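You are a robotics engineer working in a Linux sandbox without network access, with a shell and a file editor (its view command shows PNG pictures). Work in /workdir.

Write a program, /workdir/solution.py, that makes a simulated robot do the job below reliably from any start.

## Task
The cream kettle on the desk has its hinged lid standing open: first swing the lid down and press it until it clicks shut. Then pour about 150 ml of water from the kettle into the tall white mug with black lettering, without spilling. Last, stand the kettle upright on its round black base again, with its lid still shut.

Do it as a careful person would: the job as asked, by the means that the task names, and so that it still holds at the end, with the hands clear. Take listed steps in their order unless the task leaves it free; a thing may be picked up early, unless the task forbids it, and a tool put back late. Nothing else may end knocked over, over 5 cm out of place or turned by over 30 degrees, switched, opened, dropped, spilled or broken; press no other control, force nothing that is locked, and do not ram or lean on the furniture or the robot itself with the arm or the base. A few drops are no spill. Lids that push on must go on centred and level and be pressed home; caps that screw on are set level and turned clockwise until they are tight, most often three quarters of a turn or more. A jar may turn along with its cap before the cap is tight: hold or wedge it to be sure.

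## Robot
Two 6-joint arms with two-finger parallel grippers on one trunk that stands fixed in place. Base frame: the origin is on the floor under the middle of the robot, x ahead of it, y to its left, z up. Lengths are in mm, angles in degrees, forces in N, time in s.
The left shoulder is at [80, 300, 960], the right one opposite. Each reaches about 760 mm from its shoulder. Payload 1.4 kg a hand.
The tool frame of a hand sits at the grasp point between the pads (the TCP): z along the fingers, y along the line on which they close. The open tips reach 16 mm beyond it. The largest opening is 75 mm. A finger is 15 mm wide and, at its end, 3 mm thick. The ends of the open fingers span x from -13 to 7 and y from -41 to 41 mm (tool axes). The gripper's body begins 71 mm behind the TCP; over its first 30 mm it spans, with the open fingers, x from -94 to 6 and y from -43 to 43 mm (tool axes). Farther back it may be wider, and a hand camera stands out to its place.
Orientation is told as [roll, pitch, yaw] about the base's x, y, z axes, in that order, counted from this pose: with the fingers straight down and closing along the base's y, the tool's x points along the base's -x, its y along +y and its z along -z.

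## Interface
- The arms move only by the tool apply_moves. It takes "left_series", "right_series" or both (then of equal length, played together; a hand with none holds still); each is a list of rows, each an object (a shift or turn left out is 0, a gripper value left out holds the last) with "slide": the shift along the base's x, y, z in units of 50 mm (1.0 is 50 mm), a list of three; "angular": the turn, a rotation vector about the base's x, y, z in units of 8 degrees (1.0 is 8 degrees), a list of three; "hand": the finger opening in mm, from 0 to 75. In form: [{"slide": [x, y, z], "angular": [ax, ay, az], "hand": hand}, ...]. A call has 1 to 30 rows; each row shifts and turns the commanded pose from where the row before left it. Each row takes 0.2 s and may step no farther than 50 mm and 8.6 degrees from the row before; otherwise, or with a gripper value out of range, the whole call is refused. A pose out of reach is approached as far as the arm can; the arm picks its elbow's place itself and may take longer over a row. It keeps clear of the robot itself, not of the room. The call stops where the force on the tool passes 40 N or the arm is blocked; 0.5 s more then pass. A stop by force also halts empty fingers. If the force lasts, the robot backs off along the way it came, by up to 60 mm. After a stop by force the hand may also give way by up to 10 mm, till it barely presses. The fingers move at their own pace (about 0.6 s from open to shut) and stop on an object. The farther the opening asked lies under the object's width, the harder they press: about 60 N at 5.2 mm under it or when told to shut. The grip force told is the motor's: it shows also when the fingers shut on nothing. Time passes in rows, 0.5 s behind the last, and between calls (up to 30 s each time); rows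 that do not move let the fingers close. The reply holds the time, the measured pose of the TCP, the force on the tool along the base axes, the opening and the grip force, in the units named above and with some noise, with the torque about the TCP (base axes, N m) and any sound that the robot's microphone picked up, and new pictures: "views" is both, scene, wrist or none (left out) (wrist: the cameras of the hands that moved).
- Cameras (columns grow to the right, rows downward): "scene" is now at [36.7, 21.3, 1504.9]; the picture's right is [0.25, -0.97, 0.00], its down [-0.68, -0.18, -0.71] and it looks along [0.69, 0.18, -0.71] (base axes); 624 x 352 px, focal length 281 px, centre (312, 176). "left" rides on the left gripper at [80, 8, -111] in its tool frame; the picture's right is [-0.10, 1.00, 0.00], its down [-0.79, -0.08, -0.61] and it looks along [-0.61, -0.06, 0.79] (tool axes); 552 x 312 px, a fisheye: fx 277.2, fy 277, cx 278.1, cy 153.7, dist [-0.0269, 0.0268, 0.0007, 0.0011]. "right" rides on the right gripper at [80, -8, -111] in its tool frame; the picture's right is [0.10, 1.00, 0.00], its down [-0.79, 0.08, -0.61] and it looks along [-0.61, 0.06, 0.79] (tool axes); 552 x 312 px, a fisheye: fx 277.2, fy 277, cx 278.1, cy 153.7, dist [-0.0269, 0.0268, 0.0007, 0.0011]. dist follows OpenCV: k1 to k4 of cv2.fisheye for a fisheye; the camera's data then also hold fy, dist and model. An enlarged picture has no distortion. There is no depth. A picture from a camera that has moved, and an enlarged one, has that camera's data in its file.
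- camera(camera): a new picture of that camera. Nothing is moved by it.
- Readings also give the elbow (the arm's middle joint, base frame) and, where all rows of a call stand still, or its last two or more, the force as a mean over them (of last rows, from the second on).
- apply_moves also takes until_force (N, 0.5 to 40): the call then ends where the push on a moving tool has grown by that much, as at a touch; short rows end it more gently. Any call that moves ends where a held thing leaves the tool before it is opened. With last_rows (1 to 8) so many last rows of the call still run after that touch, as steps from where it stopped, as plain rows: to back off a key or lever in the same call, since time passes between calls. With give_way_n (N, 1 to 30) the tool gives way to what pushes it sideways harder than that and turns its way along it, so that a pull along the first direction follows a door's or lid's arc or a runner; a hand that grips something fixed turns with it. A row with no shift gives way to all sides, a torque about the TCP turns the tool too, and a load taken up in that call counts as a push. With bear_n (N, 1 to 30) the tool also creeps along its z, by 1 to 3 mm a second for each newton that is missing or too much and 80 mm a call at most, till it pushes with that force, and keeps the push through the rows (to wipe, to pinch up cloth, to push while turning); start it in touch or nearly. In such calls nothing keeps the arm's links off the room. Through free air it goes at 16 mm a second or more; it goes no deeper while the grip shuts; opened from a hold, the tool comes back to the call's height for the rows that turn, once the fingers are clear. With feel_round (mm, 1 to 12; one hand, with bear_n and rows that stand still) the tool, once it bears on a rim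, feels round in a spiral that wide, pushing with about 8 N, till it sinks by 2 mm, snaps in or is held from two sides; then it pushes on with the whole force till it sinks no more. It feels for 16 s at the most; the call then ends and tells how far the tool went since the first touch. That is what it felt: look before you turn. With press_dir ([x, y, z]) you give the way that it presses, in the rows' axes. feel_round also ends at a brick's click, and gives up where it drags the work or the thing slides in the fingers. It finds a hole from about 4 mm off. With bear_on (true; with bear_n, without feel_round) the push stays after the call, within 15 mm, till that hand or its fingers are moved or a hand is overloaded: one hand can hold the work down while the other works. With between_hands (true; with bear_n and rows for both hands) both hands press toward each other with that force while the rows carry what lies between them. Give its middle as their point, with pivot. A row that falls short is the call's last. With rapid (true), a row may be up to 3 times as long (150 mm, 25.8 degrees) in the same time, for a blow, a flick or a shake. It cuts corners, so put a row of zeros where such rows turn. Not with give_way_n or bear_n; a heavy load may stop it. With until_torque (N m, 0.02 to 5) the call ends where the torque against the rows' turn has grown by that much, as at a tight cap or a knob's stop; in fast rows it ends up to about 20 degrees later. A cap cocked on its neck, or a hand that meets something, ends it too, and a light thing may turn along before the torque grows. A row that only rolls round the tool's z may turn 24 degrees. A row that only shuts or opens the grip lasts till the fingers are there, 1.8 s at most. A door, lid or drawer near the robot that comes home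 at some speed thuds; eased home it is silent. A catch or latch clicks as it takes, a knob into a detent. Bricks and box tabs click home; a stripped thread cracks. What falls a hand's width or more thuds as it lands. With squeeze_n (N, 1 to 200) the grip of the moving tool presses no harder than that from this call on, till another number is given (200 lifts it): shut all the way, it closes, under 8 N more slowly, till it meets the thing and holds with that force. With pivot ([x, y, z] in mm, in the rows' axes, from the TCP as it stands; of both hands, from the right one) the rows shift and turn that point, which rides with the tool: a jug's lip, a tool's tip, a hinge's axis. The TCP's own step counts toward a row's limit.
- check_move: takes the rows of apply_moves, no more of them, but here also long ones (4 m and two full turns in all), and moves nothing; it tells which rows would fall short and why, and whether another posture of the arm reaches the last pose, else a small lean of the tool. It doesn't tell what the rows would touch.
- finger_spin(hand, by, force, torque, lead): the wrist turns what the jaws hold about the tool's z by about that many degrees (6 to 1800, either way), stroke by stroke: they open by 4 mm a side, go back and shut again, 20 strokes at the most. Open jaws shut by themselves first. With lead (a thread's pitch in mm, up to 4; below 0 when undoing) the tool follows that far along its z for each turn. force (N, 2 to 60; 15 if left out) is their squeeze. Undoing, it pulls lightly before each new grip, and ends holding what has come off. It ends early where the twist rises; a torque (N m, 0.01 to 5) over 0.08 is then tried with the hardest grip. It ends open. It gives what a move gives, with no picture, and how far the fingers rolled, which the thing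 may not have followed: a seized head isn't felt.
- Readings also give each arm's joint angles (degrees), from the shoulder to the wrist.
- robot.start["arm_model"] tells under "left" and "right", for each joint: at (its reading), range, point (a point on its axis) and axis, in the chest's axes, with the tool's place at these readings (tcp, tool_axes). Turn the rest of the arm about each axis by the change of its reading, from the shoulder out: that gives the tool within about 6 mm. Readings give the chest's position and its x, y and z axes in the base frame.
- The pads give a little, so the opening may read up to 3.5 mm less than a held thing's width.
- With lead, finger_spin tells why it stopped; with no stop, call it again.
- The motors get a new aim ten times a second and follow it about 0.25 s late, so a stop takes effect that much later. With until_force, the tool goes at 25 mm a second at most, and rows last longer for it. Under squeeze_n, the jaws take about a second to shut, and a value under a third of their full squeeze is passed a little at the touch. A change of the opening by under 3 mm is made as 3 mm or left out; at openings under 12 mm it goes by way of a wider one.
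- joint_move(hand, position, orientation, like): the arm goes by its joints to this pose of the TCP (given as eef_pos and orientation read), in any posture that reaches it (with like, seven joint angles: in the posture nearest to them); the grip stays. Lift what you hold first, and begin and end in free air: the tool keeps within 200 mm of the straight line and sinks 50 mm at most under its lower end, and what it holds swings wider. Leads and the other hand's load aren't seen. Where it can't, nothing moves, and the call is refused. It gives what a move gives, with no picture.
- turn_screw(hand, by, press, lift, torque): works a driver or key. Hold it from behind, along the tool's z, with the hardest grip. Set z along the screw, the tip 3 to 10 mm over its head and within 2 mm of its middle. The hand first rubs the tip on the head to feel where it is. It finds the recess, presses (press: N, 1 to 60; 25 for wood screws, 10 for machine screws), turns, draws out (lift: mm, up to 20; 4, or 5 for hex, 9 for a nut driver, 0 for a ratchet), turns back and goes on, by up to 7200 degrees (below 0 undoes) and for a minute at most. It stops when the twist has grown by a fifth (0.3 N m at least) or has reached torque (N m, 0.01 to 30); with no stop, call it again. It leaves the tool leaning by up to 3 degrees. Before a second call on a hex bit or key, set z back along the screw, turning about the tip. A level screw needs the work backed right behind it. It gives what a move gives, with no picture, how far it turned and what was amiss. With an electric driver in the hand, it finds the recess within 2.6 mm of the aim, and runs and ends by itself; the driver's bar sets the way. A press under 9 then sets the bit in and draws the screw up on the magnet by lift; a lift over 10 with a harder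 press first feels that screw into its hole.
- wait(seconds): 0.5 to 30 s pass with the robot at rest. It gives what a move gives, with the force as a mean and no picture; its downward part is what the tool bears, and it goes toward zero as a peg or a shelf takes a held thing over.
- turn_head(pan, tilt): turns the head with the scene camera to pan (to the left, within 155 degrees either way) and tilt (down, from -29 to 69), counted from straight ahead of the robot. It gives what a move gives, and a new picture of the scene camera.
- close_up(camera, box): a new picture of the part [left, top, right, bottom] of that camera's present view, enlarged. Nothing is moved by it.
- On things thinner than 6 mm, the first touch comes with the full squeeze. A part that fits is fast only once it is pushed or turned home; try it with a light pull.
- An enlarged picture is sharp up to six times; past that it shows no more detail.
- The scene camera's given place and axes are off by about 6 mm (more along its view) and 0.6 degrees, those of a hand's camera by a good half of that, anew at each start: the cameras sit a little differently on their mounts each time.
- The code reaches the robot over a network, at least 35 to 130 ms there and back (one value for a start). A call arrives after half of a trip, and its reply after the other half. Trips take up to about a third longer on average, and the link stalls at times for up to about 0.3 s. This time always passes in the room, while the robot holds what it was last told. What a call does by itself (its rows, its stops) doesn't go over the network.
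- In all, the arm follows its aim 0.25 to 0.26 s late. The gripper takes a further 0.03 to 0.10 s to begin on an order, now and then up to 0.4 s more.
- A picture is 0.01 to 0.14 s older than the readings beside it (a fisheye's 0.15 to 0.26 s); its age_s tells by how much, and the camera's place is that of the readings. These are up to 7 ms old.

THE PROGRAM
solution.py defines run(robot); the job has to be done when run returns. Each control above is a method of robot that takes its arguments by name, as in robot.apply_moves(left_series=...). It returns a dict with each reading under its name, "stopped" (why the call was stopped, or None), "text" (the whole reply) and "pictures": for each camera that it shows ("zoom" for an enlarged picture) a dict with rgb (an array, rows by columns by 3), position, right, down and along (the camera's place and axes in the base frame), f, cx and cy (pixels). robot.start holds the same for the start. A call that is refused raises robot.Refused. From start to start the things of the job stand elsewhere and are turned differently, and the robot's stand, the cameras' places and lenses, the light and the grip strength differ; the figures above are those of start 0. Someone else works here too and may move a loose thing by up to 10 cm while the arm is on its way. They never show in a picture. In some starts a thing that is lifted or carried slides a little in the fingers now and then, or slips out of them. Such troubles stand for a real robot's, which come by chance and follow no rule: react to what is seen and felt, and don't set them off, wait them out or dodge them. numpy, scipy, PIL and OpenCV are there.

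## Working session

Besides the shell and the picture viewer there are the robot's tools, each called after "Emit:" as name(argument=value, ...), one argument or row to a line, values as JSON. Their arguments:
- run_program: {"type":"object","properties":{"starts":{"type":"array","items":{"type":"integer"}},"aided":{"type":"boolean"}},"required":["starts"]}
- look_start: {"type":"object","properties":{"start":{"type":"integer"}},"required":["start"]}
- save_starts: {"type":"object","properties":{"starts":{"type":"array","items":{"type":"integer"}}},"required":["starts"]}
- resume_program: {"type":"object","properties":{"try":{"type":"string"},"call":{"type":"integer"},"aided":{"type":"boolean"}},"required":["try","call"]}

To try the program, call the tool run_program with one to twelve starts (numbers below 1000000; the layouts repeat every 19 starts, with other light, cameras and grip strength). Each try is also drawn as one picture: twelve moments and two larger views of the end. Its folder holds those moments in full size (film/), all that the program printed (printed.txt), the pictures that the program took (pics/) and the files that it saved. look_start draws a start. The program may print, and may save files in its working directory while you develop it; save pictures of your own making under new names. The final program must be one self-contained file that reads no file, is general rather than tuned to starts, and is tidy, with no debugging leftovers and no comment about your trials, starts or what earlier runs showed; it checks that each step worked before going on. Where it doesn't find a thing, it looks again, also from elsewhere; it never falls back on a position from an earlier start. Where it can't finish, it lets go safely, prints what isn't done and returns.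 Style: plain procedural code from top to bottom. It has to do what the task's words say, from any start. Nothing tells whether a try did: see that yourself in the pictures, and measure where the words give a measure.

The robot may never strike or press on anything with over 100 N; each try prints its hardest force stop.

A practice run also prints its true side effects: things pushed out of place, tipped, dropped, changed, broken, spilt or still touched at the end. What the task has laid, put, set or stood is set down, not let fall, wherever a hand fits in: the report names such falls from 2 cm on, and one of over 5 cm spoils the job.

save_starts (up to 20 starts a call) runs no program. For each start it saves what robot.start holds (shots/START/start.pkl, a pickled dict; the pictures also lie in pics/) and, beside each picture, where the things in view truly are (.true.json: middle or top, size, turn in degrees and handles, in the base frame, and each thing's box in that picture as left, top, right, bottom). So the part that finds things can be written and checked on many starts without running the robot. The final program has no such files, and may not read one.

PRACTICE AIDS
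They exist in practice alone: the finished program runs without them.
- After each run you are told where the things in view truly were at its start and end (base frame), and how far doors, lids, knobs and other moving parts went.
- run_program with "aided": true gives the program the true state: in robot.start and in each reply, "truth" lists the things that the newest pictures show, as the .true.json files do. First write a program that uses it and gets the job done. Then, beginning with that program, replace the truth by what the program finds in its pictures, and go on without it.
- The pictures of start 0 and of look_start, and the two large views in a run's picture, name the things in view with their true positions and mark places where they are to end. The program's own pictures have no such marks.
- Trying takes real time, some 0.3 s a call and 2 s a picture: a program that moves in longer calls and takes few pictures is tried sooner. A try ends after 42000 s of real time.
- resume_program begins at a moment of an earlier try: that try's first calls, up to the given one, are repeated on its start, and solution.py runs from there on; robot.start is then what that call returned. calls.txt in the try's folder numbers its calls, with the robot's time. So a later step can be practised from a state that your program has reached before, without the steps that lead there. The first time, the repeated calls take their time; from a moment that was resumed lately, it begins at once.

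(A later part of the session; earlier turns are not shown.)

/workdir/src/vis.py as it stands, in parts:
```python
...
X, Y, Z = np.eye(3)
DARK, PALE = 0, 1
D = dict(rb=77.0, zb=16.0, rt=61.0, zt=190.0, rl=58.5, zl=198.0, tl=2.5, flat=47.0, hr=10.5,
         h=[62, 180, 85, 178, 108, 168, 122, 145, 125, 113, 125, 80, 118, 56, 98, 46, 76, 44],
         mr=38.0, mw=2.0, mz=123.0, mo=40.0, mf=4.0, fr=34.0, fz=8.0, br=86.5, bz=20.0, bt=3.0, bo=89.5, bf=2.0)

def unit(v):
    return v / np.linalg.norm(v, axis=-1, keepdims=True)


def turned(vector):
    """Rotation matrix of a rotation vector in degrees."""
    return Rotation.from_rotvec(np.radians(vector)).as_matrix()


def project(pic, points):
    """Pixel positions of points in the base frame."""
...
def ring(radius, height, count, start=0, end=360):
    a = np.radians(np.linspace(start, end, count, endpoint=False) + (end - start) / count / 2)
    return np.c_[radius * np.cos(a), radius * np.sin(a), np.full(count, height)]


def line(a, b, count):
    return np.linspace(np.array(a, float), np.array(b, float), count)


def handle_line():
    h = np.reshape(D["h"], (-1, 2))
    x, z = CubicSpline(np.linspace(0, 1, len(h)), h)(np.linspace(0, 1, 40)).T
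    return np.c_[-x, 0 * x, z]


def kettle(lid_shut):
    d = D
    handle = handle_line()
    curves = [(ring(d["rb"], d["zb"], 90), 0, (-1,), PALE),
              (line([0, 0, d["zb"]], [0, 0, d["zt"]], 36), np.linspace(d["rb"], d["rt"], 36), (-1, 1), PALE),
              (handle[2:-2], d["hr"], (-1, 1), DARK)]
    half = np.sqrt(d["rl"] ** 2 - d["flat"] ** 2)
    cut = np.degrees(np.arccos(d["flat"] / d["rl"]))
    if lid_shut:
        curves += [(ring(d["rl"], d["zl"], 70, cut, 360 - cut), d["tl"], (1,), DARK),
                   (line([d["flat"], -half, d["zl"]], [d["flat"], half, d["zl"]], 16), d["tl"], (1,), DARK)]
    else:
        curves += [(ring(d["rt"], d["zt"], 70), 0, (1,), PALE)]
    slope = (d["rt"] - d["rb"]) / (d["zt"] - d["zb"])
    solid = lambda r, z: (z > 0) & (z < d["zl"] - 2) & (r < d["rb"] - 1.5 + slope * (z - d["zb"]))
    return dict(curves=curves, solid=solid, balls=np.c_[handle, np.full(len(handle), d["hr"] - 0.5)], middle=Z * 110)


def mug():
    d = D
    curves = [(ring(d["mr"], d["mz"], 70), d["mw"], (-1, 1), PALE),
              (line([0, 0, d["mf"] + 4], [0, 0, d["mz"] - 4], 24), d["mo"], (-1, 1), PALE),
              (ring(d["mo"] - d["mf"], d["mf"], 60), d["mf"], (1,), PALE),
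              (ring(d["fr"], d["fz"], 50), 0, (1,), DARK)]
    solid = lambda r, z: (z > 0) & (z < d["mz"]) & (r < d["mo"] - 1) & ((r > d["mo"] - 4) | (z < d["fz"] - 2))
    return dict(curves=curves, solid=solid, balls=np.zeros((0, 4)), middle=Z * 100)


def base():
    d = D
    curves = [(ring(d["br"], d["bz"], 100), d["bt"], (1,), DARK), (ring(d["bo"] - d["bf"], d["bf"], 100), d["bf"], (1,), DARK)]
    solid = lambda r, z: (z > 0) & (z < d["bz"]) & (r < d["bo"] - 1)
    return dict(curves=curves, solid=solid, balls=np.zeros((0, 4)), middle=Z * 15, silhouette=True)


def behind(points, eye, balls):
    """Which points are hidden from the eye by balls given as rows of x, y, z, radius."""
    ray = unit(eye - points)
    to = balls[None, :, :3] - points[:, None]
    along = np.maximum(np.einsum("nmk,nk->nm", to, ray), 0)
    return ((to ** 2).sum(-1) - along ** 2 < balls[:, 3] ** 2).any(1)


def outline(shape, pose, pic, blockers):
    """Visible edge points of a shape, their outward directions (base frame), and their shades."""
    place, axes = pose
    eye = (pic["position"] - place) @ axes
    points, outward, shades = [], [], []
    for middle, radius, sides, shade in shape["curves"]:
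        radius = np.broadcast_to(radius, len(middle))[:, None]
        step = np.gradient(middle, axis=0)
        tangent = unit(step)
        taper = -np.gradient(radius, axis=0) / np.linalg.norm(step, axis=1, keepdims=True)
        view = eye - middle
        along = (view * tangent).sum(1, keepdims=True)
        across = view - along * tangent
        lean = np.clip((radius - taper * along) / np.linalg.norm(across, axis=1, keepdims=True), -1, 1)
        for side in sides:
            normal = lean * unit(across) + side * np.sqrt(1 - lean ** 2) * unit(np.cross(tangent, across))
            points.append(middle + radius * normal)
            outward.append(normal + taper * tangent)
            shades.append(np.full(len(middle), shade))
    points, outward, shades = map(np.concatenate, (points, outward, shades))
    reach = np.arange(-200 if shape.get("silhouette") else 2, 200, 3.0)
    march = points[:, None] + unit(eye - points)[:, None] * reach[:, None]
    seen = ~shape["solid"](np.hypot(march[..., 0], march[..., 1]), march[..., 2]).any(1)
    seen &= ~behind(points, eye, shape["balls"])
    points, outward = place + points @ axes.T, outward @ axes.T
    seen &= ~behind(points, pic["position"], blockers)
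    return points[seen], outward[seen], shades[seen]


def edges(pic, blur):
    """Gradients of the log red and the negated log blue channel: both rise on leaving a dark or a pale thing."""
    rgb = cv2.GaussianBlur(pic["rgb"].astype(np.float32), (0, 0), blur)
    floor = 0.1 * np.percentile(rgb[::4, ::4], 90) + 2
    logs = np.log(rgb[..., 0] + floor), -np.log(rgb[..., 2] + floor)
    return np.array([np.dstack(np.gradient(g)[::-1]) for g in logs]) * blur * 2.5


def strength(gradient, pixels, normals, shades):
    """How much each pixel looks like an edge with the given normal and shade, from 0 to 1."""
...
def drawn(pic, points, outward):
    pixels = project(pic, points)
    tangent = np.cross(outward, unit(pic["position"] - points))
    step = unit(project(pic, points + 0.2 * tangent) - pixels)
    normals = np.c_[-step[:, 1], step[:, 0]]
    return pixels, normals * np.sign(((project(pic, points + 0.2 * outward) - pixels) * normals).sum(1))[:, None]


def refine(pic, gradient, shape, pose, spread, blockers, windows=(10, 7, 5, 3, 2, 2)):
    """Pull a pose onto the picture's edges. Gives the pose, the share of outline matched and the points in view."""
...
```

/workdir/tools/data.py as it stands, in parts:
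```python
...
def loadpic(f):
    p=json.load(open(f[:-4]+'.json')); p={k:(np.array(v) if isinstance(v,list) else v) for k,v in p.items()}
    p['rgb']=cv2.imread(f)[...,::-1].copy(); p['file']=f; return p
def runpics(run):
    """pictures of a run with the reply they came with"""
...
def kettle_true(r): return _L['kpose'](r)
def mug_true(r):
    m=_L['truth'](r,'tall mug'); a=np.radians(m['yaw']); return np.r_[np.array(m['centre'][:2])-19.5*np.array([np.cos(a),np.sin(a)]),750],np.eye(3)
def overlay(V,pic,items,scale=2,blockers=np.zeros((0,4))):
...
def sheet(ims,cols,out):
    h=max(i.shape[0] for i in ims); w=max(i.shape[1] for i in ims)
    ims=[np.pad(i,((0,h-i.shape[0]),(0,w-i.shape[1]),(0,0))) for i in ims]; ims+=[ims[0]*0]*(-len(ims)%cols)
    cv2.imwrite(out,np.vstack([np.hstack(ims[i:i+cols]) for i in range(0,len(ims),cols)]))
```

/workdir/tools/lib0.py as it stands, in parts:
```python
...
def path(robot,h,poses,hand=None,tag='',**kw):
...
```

View /workdir/v/o.png

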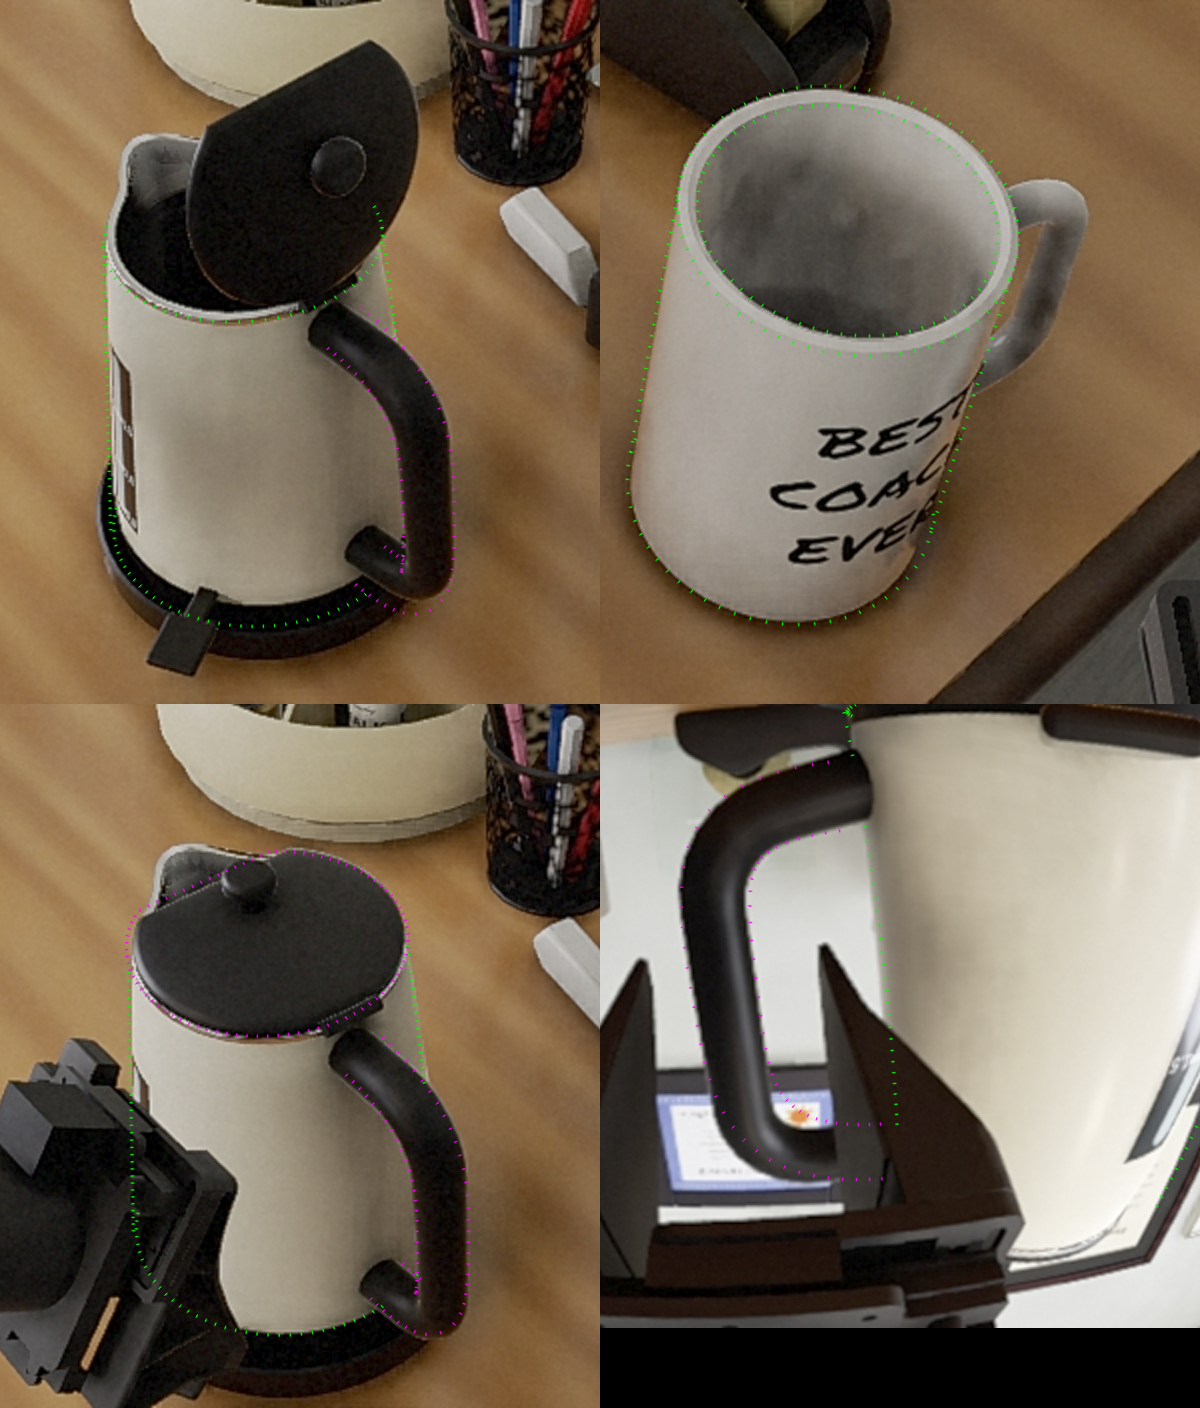

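```bash
cd /workdir && python3 - <<'E'
import sys; sys.path.insert(0,'tools')
from data import *
ims=[]
for f,s in (('023_start0/pics/079_right',1.5),('023_start0/pics/080_zoom',1),('006_start0/pics/043_left',1.5),('006_start0/pics/054_zoom',1)):
    try: im=cv2.imread(f'runs/{f}.png'); im=cv2.resize(im,None,fx=s,fy=s,interpolation=cv2.INTER_CUBIC); ims.append(im)
    except Exception as e: print(f,e)
sheet(ims,2,'v/a.png')
E
for r in 002 003 004 005 006 021 022 023 024; do echo $r: $(ls runs/${r}_start0/pics | grep png | tr '\n' ' '); done
```

```text
002: 000_left.png 000_right.png 000_scene.png 001_scene.png 002_zoom.png 003_zoom.png 004_zoom.png 005_zoom.png
003: 000_left.png 000_right.png 000_scene.png 001_scene.png 002_left.png 003_zoom.png 004_zoom.png 005_left.png 006_zoom.png 008_zoom.png 009_left.png 010_zoom.png 011_zoom.png 012_left.png 013_zoom.png 014_zoom.png 017_right.png 018_zoom.png 019_right.png 021_zoom.png 022_right.png 023_zoom.png
004: 000_left.png 000_right.png 000_scene.png 001_scene.png 004_left.png 004_scene.png 007_zoom.png 010_zoom.png 012_zoom.png 018_zoom.png 022_zoom.png 023_left.png 023_scene.png
005: 023_scene.png 025_left.png 025_scene.png 031_zoom.png 036_zoom.png 037_left.png
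006: 040_left.png 041_scene.png 042_left.png 043_left.png 044_left.png 046_zoom.png 052_left.png 054_zoom.png
021: 049_zoom.png
022: 049_zoom.png 067_left.png 068_scene.png 081_left.png 086_left.png 092_left.png 096_scene.png
023: 049_zoom.png 079_right.png 080_zoom.png
024: 081_right.png 089_zoom.png 093_zoom.png 096_zoom.png 100_zoom.png 103_zoom.png 106_zoom.png 110_zoom.png 113_zoom.png 118_zoom.png
```

View /workdir/v/a.png

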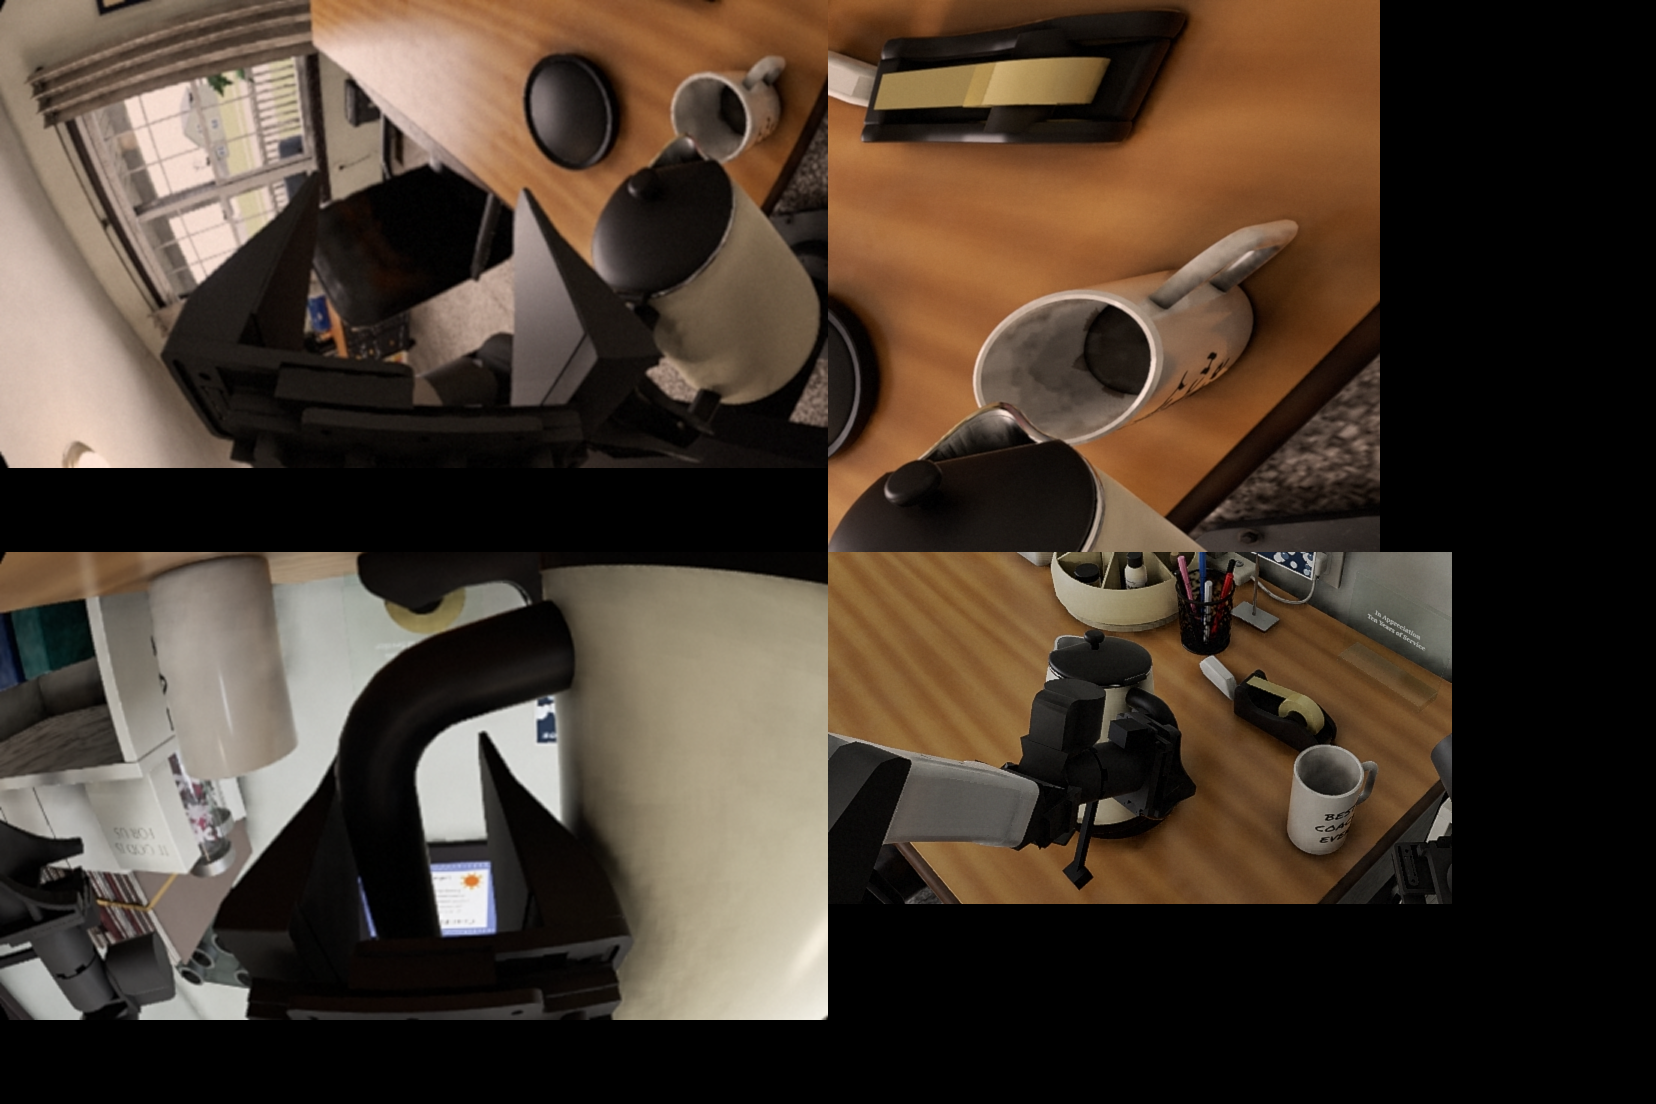

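```bash
cd /workdir && python3 - <<'E'
import sys; sys.path.insert(0,'tools')
from data import *
ims=[]
for f in ('089','100','106','110','113','118'):
    im=cv2.imread(f'runs/024_start0/pics/{f}_zoom.png'); im=(255*(im/255.)**.7).astype(np.uint8); ims.append(cv2.resize(im,None,fx=.8,fy=.8,interpolation=cv2.INTER_AREA))
sheet(ims,3,'v/a.png')
E
cat tools/obs.py | head -50; sed -n 1,200p tools/kin.py | grep -n "def layouts" -A16
```

```text
import sys; sys.path.insert(0,'/workdir/tools')
from kin import *
from scipy.optimize import minimize
np.set_printoptions(precision=0,suppress=True,linewidth=170)
CAM=np.array([80,-8,-111.]); CR=np.array([[.10,1,0],[-.79,.08,-.61],[-.61,.06,.79]])
PTS=np.array([(0,41,16),(0,-41,16),(-94,43,-71),(-94,-43,-71),(6,43,-71),(6,-43,-71),(95,-8,-100),(-80,35,-170),(-80,-35,-170),(0,0,-170)])
rg=np.array(AM['right']['range'])[IDX]
def feats(q,M):
    p,R,P,A=ffk('right',q); c=p+R@CAM; T=np.r_[M,850]; d=T-c; e=CR@R.T@d
    r=np.hypot(e[0],e[1]); t=np.arctan2(r,e[2]); u,v=277*t*e[:2]/r
    pts=p+PTS@R.T
    return c,u,v,pts,P,np.degrees(np.arctan2(-d[2],np.hypot(*d[:2]))),np.degrees(np.arctan2(-d[1],-d[0])),R
def cost(q,M,zmin):
    c,u,v,pts,P,el,az,R=feats(q,M)
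    pen=lambda x:np.sum(np.maximum(0,x)**2)
    return (pen(zmin-pts[:,2])/20+pen(zmin+40-P[3:,2])/20+pen(abs(u)-190)/50+pen(abs(v+45)-45)/30+pen(rg[:,0]+6-q)+pen(q-rg[:,1]+6)+pen(35-q[2])+pen(66-el)+pen(el-78)
      +pen(-400-pts[:,1])/20+pen(10-(c[0]-M[0]))/60+((c[2]-1200)/100)**2)
rng=np.random.default_rng(0)
for M in ([540,-147],[471,-100],[599,-180],[480,-170],[590,-60]):
    out=[]
    for k in range(14):
        q0=np.array([rng.uniform(-20,40),rng.uniform(10,60),rng.uniform(30,90),rng.uniform(-20,80),rng.uniform(40,140),rng.uniform(-110,110)])
        r=minimize(cost,q0,args=(np.array(M),1110),method='BFGS',options=dict(maxiter=80)); out.append((r.fun,r.x))
    out.sort(key=lambda x:x[0]); print(M)
    for f,q in out[:1]+[o for o in out if np.sign(o[1][5])!=np.sign(out[0][1][5])][:1]:
        c,u,v,pts,P,el,az,R=feats(q,M); print(f'  {f:.1f} q={q} cam-M={c-np.r_[M,0]} uv={u:.0f},{v:.0f} el={el:.0f} az={az:.0f} zmin={pts[:,2].min():.0f} z={100*R[:,2]} x={100*R[:,0]}')
60:def layouts():
61-    import json; out=[]
62-    for i in range(19):
63-        T={}
64-        for c in ['scene','left','right']:
65-            for t in json.load(open(f'/workdir/shots/{i}/pics/000_{c}.true.json'))['things']: T.setdefault(t['name'],t)
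66-        m=T['tall mug']; a=np.radians(m['yaw'])
67-        out.append((np.array(T['kettle base']['centre'][:2]),np.array(m['centre'][:2])-19.5*np.array([np.cos(a),np.sin(a)]),m['yaw']))
68-    return out
```

View /workdir/v/a.png

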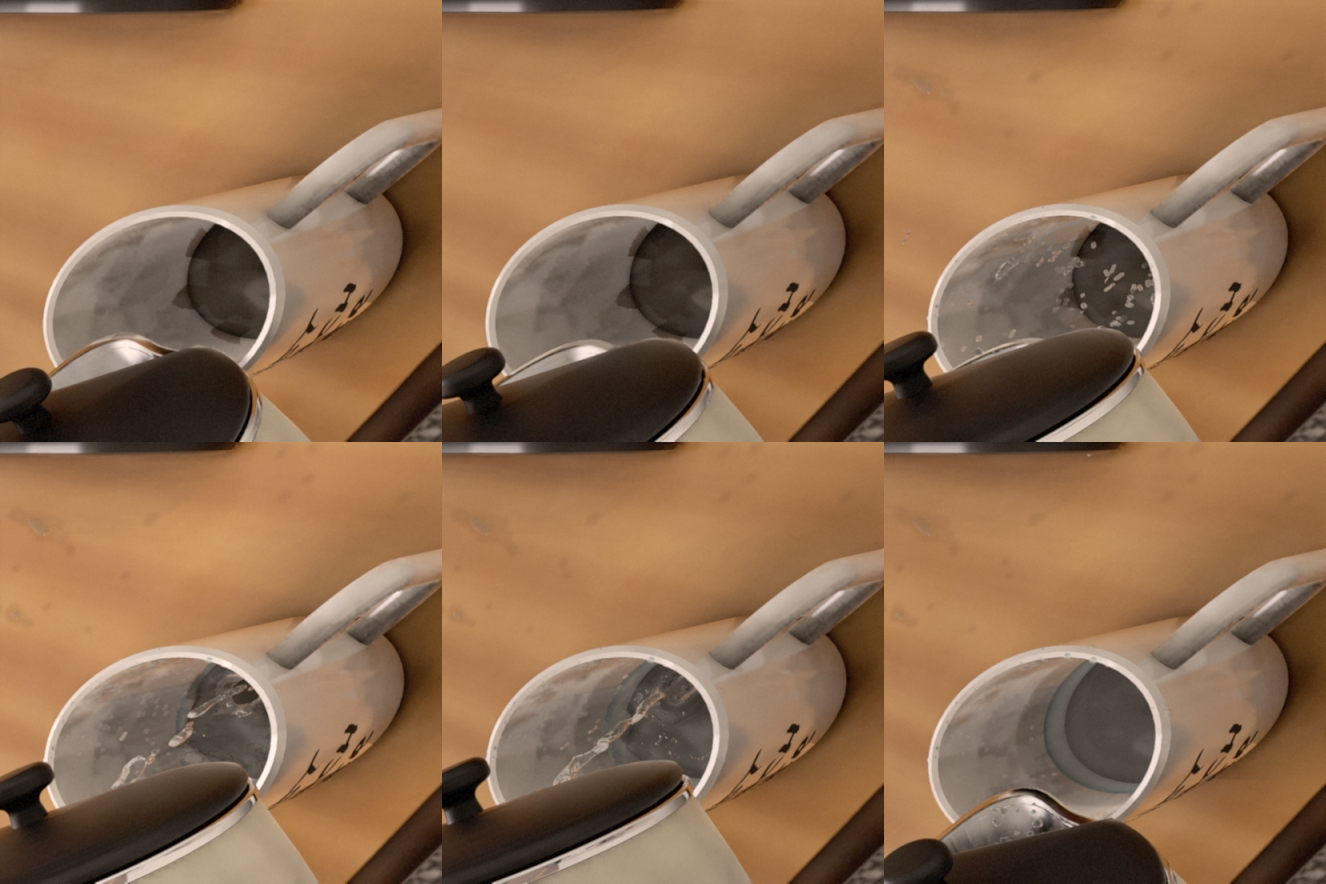

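```bash
cd /workdir && python3 - <<'E'
import re
s=open('src/vis.py').read()
a=s.index('D = dict'); b=s.index('def unit')
s=s[:a]+'''D = dict(rb=76.0, zb=24.0, rt=60.0, zt=190.0, bulge=0.0, rl=55.0, zl=199.0, tl=2.5, flat=42.0, hr=11.5, lx=0.0,
         h0=62., h1=178., h2=88., h3=176., h4=112., h5=167., h6=124., h7=145., h8=126., h9=113., h10=125., h11=80., h12=116., h13=57., h14=97., h15=47., h16=74., h17=43.,
         mr=38.0, mw=2.0, mz=123.0, mo=40.0, mb=40.0, mf=4.0, fr=34.0, fz=8.0, br=86.5, bz=20.0, bt=3.0, bo=89.5, bf=2.0, bi=84.)


'''+s[b:]
a=s.index('def handle_line'); b=s.index('def behind')
s=s[:a]+'''def handle_line():
    h = np.reshape([D["h%d" % i] for i in range(18)], (-1, 2))
    x, z = CubicSpline(np.linspace(0, 1, len(h)), h)(np.linspace(0, 1, 44)).T
    return np.c_[-x, 0 * x, z]


def kettle(lid_angle):
    d = D
    handle = handle_line()
    t = np.linspace(0, 1, 36)
    hinge = np.array([-61, 0, 199.])
    swing = lambda p: hinge + (p + X * d["lx"] - hinge) @ turned(-Y * lid_angle).T
    half = np.sqrt(d["rl"] ** 2 - d["flat"] ** 2)
    cut = np.degrees(np.arccos(d["flat"] / d["rl"]))
    curves = [(ring(d["rb"], d["zb"], 90), 0, (-1,), PALE),
              (line([0, 0, d["zb"]], [0, 0, d["zt"]], 36), d["rb"] + (d["rt"] - d["rb"]) * t + 4 * d["bulge"] * t * (1 - t), (-1, 1), PALE),
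              (handle[3:-3], d["hr"], (-1, 1), DARK),
              (swing(ring(d["rl"], d["zl"], 70, cut, 360 - cut)), d["tl"], (-1,), DARK),
              (swing(line([d["flat"], -half, d["zl"]], [d["flat"], half, d["zl"]], 16)), d["tl"], (-1,), DARK)]
    slope = (d["rt"] - d["rb"]) / (d["zt"] - d["zb"])
    solid = lambda r, z: (z > 0) & (z < d["zl"] - 3) & (r < d["rb"] - 2 + slope * (z - d["zb"]))
    return dict(curves=curves, solid=solid, balls=np.c_[handle, np.full(len(handle), d["hr"] - 0.7)], middle=Z * 110)


def mug():
    d = D
    curves = [(ring(d["mr"], d["mz"], 70), d["mw"], (-1, 1), PALE),
              (line([0, 0, d["mf"] + 4], [0, 0, d["mz"] - 4], 24), np.linspace(d["mb"], d["mo"], 24), (-1, 1), PALE),
              (ring(d["mb"] - d["mf"], d["mf"], 60), d["mf"], (-1,), PALE),
              (ring(d["fr"], d["fz"], 50), 0, (-1,), DARK)]
    solid = lambda r, z: (z > 0) & (z < d["mz"] - 1) & (r < d["mb"] - 1) & ((r > d["mo"] - 4) | (z < d["fz"] - 2))
    return dict(curves=curves, solid=solid, balls=np.zeros((0, 4)), middle=Z * 100)


def base():
    d = D
    curves = [(ring(d["br"], d["bz"], 100), d["bt"], (-1,), DARK), (ring(d["bo"] - d["bf"], d["bf"], 100), d["bf"], (-1,), DARK)]
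    solid = lambda r, z: (z > 0) & (z < d["bz"]) & (r < d["bo"] - 2)
    return dict(curves=curves, solid=solid, balls=np.zeros((0, 4)), middle=Z * 15, silhouette=True)


'''+s[b:]
# side convention: +1/-1 relative to the curve's own plane, so that "-1" is always the outer side of a ring
s=s.replace('''    return points[seen], outward[seen], shades[seen]
''','''    if ALL:
        return points, outward, shades, seen
    return points[seen], outward[seen], shades[seen]
''').replace('DARK, PALE = 0, 1','DARK, PALE = 0, 1\nALL = False')
open('src/vis.py','w').write(s)
E
sed -n '/^def outline/,/^def edges/p' src/vis.py | head -24; grep -n "" runs/006_start0/calls.txt | sed -n 38,56p | cut -c1-150
```

```text
def outline(shape, pose, pic, blockers):
    """Visible edge points of a shape, their outward directions (base frame), and their shades."""
    place, axes = pose
    eye = (pic["position"] - place) @ axes
    points, outward, shades = [], [], []
    for middle, radius, sides, shade in shape["curves"]:
        radius = np.broadcast_to(radius, len(middle))[:, None]
        step = np.gradient(middle, axis=0)
        tangent = unit(step)
        taper = -np.gradient(radius, axis=0) / np.linalg.norm(step, axis=1, keepdims=True)
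        view = eye - middle
        along = (view * tangent).sum(1, keepdims=True)
        across = view - along * tangent
        lean = np.clip((radius - taper * along) / np.linalg.norm(across, axis=1, keepdims=True), -1, 1)
        for side in sides:
            normal = lean * unit(across) + side * np.sqrt(1 - lean ** 2) * unit(np.cross(tangent, across))
            points.append(middle + radius * normal)
            outward.append(normal + taper * tangent)
            shades.append(np.full(len(middle), shade))
    points, outward, shades = map(np.concatenate, (points, outward, shades))
    reach = np.arange(-200 if shape.get("silhouette") else 2, 200, 3.0)
    march = points[:, None] + unit(eye - points)[:, None] * reach[:, None]
    seen = ~shape["solid"](np.hypot(march[..., 0], march[..., 1]), march[..., 2]).any(1)
    seen &= ~behind(points, eye, shape["balls"])
38:38 60.5 s apply_moves
39:39 62.9 s apply_moves
40:40 65.5 s apply_moves
41:41 65.6 s close_up
42:42 71.2 s wait
```

```bash
cd /workdir && sed -i 's/(-1,)/(1,)/g' src/vis.py && cat > tools/cal.py <<'E'
import sys; sys.path.insert(0,'/workdir/tools')
from data import *
import vis as V
np.set_printoptions(precision=1,suppress=True,linewidth=170)
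NB=np.zeros((0,4))
def mk(kind): return V.kettle(kind) if not isinstance(kind,str) else getattr(V,kind)()
def calibrate(items,free,windows=(8,6,5,4,3,3,2,2),sig=4.):
    """items: [pic,kind,pose,spread,blockers]"""
    G=[V.edges(it[0],1.2) for it in items]; D0=dict(V.D)
    for w in windows:
        H=np.eye(len(free))/sig**2; b=-np.array([V.D[k]-D0[k] for k in free])/sig**2
        for it,g in zip(items,G):
            pic,kind,pose,spread,bl=it[:5]
            pose,sc,n=V.refine(pic,g,mk(kind),pose,spread,bl,(w+2,w,w)); it[2]=pose; it[5:]=[sc,n]
            V.ALL=True; P,O,S,seen=V.outline(mk(kind),pose,pic,bl)
            px,nr=V.drawn(pic,P,O); seen&=((px>3)&(px<np.array(pic['rgb'].shape[1::-1])-4)).all(1); J=[]
            for k in free:
                V.D[k]+=.1; P2=V.outline(mk(kind),pose,pic,NB)[0]; V.D[k]-=.1; J.append(((V.project(pic,P2)-px)*nr).sum(1)*10)
            V.ALL=False
            arm=P-P.mean(0); A=np.array([((V.project(pic,P+.1*m)-px)*nr).sum(1)*10 for m in list(np.eye(3))+[np.cross(a,arm)*np.pi/180 for a in np.eye(3)]]).T[seen]
            J=np.array(J).T[seen]; px,nr,S=px[seen],nr[seen],S[seen]
            off=np.arange(-w,w+.1,.5); r=V.strength(g,px[:,None]+nr[:,None]*off[:,None],nr[:,None],S[:,None])**3*np.exp(-.5*(off/w)**2)
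            pk=off[r.argmax(1)]; near=r*(abs(off-pk[:,None])<=1.5); miss=(near*off).sum(1)/(near.sum(1)+1e-9); wt=.3*r.max(1)**(2/3)/(1+(miss/(.6*w))**2)**2
            Haa=(A.T*wt)@A+np.diag(1/spread**2); Hja=(J.T*wt)@A; K=Hja@np.linalg.inv(Haa)
            H+=(J.T*wt)@J-K@Hja.T; b+=(J.T*wt)@miss-K@((A.T*wt)@miss)
        for k,x in zip(free,np.linalg.solve(H,b)): V.D[k]+=x
    print({k:round(float(V.D[k]),1) for k in free}); print('sd',np.sqrt(np.diag(np.linalg.inv(H)))); print([round(it[5],2) for it in items])
def search(pic,shape,pose,rad,bl=NB):
    P,O,S=V.outline(shape,pose,pic,bl); px,n=V.drawn(pic,P,O); g=V.edges(pic,3)
    d=np.mgrid[-rad:rad+1:3,-rad:rad+1:3].reshape(2,-1).T
    s=V.strength(g,px+d[:,None],n,S).mean(1); d=d[s.argmax()]
    c=pose[0]+pose[1]@shape['middle']; Jm=np.array([V.project(pic,c+e)-V.project(pic,c) for e in np.eye(3)]).T
    return pose[0]+np.linalg.pinv(Jm)@d,pose[1]
def crop(pic,items,size=400,bl=NB):
    px=np.vstack([V.project(pic,V.outline(s,p,pic,bl)[0]) for s,p in items]); H,W=pic['rgb'].shape[:2]
    lo=np.clip(px.min(0)-8,0,[W,H]); hi=np.clip(px.max(0)+8,0,[W,H]); sc=size/(hi-lo).max()
    im=overlay(V,pic,items,sc,bl); lo=(lo*sc).astype(int); hi=(hi*sc).astype(int); return im[lo[1]:hi[1],lo[0]:hi[0]]
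E
cat > tools/t4.py <<'E'
from cal import *
items=[]
for run in ('002','003','004','005','006','023','024'):
    try: ps=runpics(run+'_start0')
    except Exception as e: print(run,e); continue
    for p in ps:
        r=p['r']; nm=p['file'].split('/')[-1][:-4]
        T={t['name']:t for t in r.get('truth',[])}
        o=[run,nm,round(p['f'])]
        if 'kettle' in T and 'kettle lid' in T:
            k=kettle_true(r); P=V.outline(V.kettle(T['kettle lid']['now']),k,p,NB)[0]; px=V.project(p,P); ins=((px>0)&(px<p['rgb'].shape[1::-1])).all(1).mean(); o+=['K',T['kettle lid']['now'],round(ins,2),round(np.linalg.norm(k[0]+k[1][:,2]*100-p['position']))]
        if 'tall mug' in T:
            m=mug_true(r); P=V.outline(V.mug(),m,p,NB)[0]; px=V.project(p,P); o+=['M',round(((px>0)&(px<p['rgb'].shape[1::-1])).all(1).mean(),2)]
        print(*o)
E
cd tools && python3 t4.py
```

```text
002 [Errno 2] No such file or directory: '/workdir/runs/002_start0/log.pkl'
003 001_scene 281 K 81.7 1.0 866 M 1.0
003 002_left 277 K 81.7 1.0 361 M 1.0
003 003_zoom 342 K 81.7 1.0 361 M 1.0
003 004_zoom 1159 K 81.7 0.19 866 M 0.0
003 005_left 277 K 81.7 1.0 380 M 1.0
003 006_zoom 344 K 81.7 1.0 380 M 1.0
003 008_zoom 1063 K 81.7 0.28 866 M 0.0
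003 009_left 277 K 81.7 1.0 384 M 1.0
003 010_zoom 330 K 81.7 1.0 384 M 1.0
003 011_zoom 942 K 81.7 0.82 866 M 0.0
003 012_left 277 K 81.7 1.0 401 M 1.0
003 013_zoom 353 K 81.7 1.0 402 M 1.0
003 014_zoom 907 K 81.7 0.76 866 M 0.0
003 017_right 277 K 81.7 0.08 431 M 0.0
003 018_zoom 865 K 81.7 0.38 866 M 1.0
003 019_right 277 K 81.7 0.3 451 M 0.0
003 021_zoom 865 K 81.7 0.38 866 M 1.0
003 022_right 277 K 81.7 1.0 483 M 0.83
003 023_zoom 865 K 81.7 0.38 866 M 1.0
004 001_scene 281 K 81.7 1.0 866 M 1.0
004 004_left 277 K 81.7 0.24 280 M 0.71
004 004_scene 281 K 81.7 1.0 866 M 1.0
004 007_zoom 1258 K 2.9 0.63 866 M 0.0
004 010_zoom 1258 K 2.9 0.63 866 M 0.0
004 012_zoom 1258 K 2.9 0.63 866 M 0.0
004 018_zoom 1258 K 2.5 0.63 866 M 0.0
004 022_zoom 925 K 2.9 1.0 866 M 0.49
004 023_left 277 K 2.9 0.7 239 M 0.76
004 023_scene 281 K 2.9 1.0 866 M 1.0
005 023_scene 281 K 2.9 1.0 866 M 1.0
005 025_left 277 K 2.7 0.51 205 M 0.78
005 025_scene 281 K 2.7 1.0 866 M 1.0
005 031_zoom 1258 K -0.0 0.65 869 M 0.0
005 036_zoom 926 K -0.0 1.0 869 M 0.49
005 037_left 277 K -0.0 0.82 239 M 0.92
006 041_scene 281 K -0.0 1.0 870 M 1.0
006 042_left 277 K -0.0 0.75 224 M 0.89
006 043_left 277 K -0.0 0.61 171 M 0.9
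006 044_left 277 K -0.0 0.62 176 M 0.85
006 046_zoom 898 K -0.0 1.0 871 M 1.0
006 052_left 277 K -0.0 0.73 180 M 0.74
006 054_zoom 685 K -0.0 1.0 844 M 1.0
023 079_right 277 K -0.0 1.0 352 M 1.0
023 080_zoom 534 K -0.0 0.23 354 M 1.0
024 081_right 277 K -0.0 1.0 351 M 1.0
024 089_zoom 853 K -0.0 0.14 352 M 1.0
024 093_zoom 853 K -0.0 0.14 347 M 1.0
024 096_zoom 853 K -0.0 0.14 338 M 1.0
024 100_zoom 853 K -0.0 0.15 339 M 1.0
024 103_zoom 853 K -0.0 0.15 329 M 1.0
024 106_zoom 853 K -0.0 0.15 324 M 1.0
024 110_zoom 853 K -0.0 0.17 319 M 1.0
024 113_zoom 853 K -0.0 0.17 311 M 1.0
024 118_zoom 853 K -0.0 0.11 351 M 1.0
```

```bash
cd /workdir/tools && cat > t5.py <<'E'
from cal import *
P={}
for run in ('003','004','005','006','023','024'):
    for p in runpics(run+'_start0'): P[run+'/'+p['file'].split('/')[-1][:3]]=p if 'scene' not in p['file'] else P.get(run+'/'+p['file'].split('/')[-1][:3])
K0=(np.array([615,120,766.]),V.turned([0,0,45])); M0=(np.array([539.8,-147.3,750]),np.eye(3))
items=[]
def add(pic,kind,pose,rad):
    s=mk(kind); sp=np.array([15,15,15,3,3,3.]) if rad>30 else np.array([8,8,8,1,1,1.])
    q=search(pic,s,pose,rad); q,_,_=V.refine(pic,V.edges(pic,2.5),s,q,sp,NB,(16,12,9)); items.append([pic,kind,q,sp,NB])
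add(loadpic('/workdir/runs/002_start0/pics/002_zoom.png'),81.7,K0,24)
for k,rad in (('003/003',45),('003/006',45),('003/010',45),('003/013',45),('004/022',24),('005/036',24),('004/023',45),('006/042',45),('023/079',36),('024/081',36),('023/080',60),('006/046',24)):
    p=P[k]; add(p,_L['truth'](p['r'],'kettle lid')['now'] if 0 else [t for t in p['r']['truth'] if t['name']=='kettle lid'][0]['now'],kettle_true(p['r']),rad)
free=['rb','zb','rt','bulge','rl','flat','hr','lx','tl']+['h%d'%i for i in range(18)]
calibrate(items,free); calibrate(items,free,(4,3,3,2,2,2))
sheet([crop(it[0],[(mk(it[1]),it[2])],380) for it in items[:12]],4,'/workdir/v/o.png')
pickle.dump(V.D,open('/workdir/v/D.pkl','wb'))
E
time python3 t5.py
```

```text
{'rb': 78.6, 'zb': 19.9, 'rt': 60.0, 'bulge': 0.2, 'rl': 56.3, 'flat': 41.5, 'hr': 10.1, 'lx': -0.8, 'tl': 1.4, 'h0': 62.1, 'h1': 176.5, 'h2': 88.9, 'h3': 178.9, 'h4': 112.9, 'h5': 170.4, 'h6': 120.6, 'h7': 143.9, 'h8': 121.9, 'h9': 113.0, 'h10': 124.1, 'h11': 79.5, 'h12': 118.3, 'h13': 56.4, 'h14': 97.6, 'h15': 44.0, 'h16': 74.1, 'h17': 42.0}
sd [0.4 1.  0.5 0.3 0.4 0.6 0.1 0.6 0.3 4.  2.9 3.8 0.7 1.4 1.6 0.6 3.7 0.6 3.7 0.6 3.5 1.6 1.9 3.5 1.4 4.  2.9]
[0.77, 0.52, 0.63, 0.64, 0.69, 0.63, 0.64, 0.52, 0.42, 0.51, 0.47, 0.38, 0.48]
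{'rb': 79.0, 'zb': 19.1, 'rt': 60.2, 'bulge': 0.1, 'rl': 56.3, 'flat': 41.2, 'hr': 10.1, 'lx': -0.6, 'tl': 1.5, 'h0': 62.3, 'h1': 175.3, 'h2': 89.2, 'h3': 179.0, 'h4': 112.8, 'h5': 170.3, 'h6': 120.5, 'h7': 143.8, 'h8': 121.9, 'h9': 112.9, 'h10': 124.2, 'h11': 79.5, 'h12': 118.9, 'h13': 56.0, 'h14': 97.9, 'h15': 43.3, 'h16': 74.1, 'h17': 41.3}
sd [0.4 1.  0.5 0.3 0.4 0.6 0.1 0.5 0.3 4.  2.9 3.7 0.7 1.4 1.7 0.6 3.7 0.6 3.7 0.6 3.6 1.5 1.9 3.5 1.4 4.  2.8]
[0.78, 0.52, 0.63, 0.64, 0.69, 0.62, 0.63, 0.53, 0.45, 0.51, 0.48, 0.49, 0.48]
real	0m11.287s
user	0m11.234s
sys	0m0.216s
```

View /workdir/v/o.png

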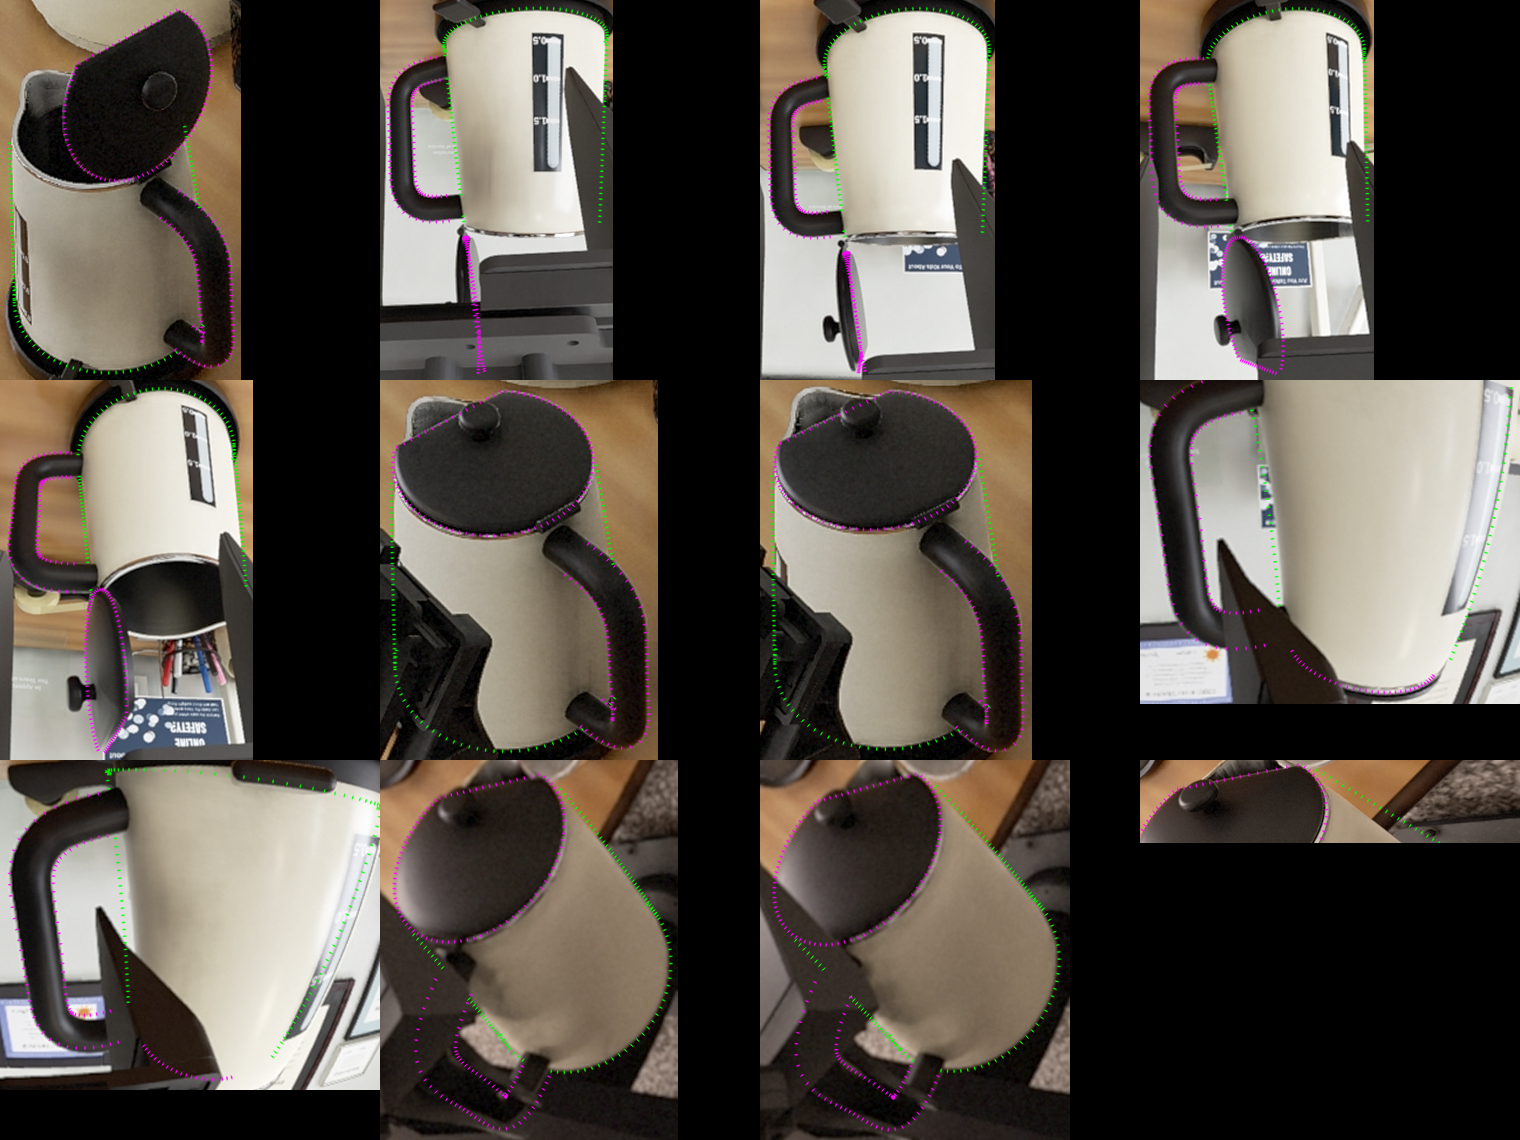

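```bash
cd /workdir/tools && cat > t6.py <<'E'
from cal import *
V.D.update(pickle.load(open('/workdir/v/D.pkl','rb')))
P={}
for run in ('003','006','023','024'):
    for p in runpics(run+'_start0'): P[run+'/'+p['file'].split('/')[-1][:3]]=p
M0=(np.array([539.8,-147.3,750]),np.eye(3)); items=[]
def add(pic,kind,pose,rad):
    s=mk(kind); sp=np.array([15,15,15,3,3,3.]) if rad>30 else np.array([8,8,8,1,1,1.])
    q=search(pic,s,pose,rad); q,_,_=V.refine(pic,V.edges(pic,2.5),s,q,sp,NB,(16,12,9)); items.append([pic,kind,q,sp,NB])
add(loadpic('/workdir/runs/002_start0/pics/003_zoom.png'),'mug',M0,30)
for k,rad in (('006/046',24),('003/018',24),('023/080',90),('024/089',150),('024/100',150),('023/079',36)): add(P[k],'mug',M0,rad)
free=['mr','mw','mb','mf','fr','fz']
calibrate(items,free); calibrate(items,free,(4,3,3,2,2,2))
for it in items: print(it[2][0]-M0[0],np.degrees(V.Rotation.from_matrix(it[2][1]).as_rotvec()))
ims=[crop(it[0],[(mk(it[1]),it[2])],330) for it in items[:1]+items[3:6]]
pose=items[4][2]
def unwrap(pic):
    eye=(pic['position']-pose[0])@pose[1]; a0=np.arctan2(-eye[1],-eye[0]); a=a0+np.radians(np.linspace(-80,80,160)); z=np.arange(120,0,-.5)
    r=35.5; W=np.stack(np.broadcast_arrays(r*np.cos(a)[None],r*np.sin(a)[None],z[:,None]),-1); px=V.project(pic,pose[0]+W@pose[1].T).astype(np.float32)
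    return cv2.remap(pic['rgb'],px[...,0],px[...,1],cv2.INTER_LINEAR).astype(float)
U=[unwrap(P['024/'+k]) for k in ('089','106','110','113','118')]
row=np.hstack([np.clip(u*2,0,255)[...,::-1] for u in U]).astype(np.uint8)
t=np.hstack([np.clip(128+700*(np.log((u[...,2]+3)/(u[...,0]+3))+.25),0,255) for u in U]).astype(np.uint8)
sheet([np.hstack([np.pad(i,((0,400-i.shape[0]),(0,0),(0,0))) for i in ims]),cv2.resize(np.vstack([row,np.dstack([t]*3)]),None,fx=1.5,fy=1.2)],1,'/workdir/v/o.png')
pickle.dump(V.D,open('/workdir/v/D2.pkl','wb'))
E
time python3 t6.py
```

```text
{'mr': 38.3, 'mw': 2.1, 'mb': 38.5, 'mf': 5.2, 'fr': 33.7, 'fz': 7.8}
sd [0.1 0.  0.2 1.3 0.7 2.3]
[0.73, 0.75, 0.5, 0.63, 0.54, 0.52, 0.64]
{'mr': 38.3, 'mw': 2.1, 'mb': 38.5, 'mf': 5.7, 'fr': 33.8, 'fz': 7.7}
sd [0.1 0.  0.2 1.3 0.7 2.3]
[0.72, 0.74, 0.49, 0.63, 0.54, 0.52, 0.64]
[-1.6  1.7 10.1] [-0.2  0.2  0. ]
[-1.4  1.5  9.6] [-0.2  0.4 -0. ]
[-0.7  2.5  8.8] [-0.3  0.4 -0. ]
[-38.3  -1.1 -19.2] [ 0.1  6.8 -0. ]
[-33.5  -1.1 -12.5] [ 0.2  6.2 -0.2]
[-33.4  -1.1 -12.4] [0.2 6.2 0.1]
[-36.5  -0.3 -20.8] [-0.3  6.9  0.1]
real	0m2.761s
user	0m2.548s
sys	0m0.300s
```

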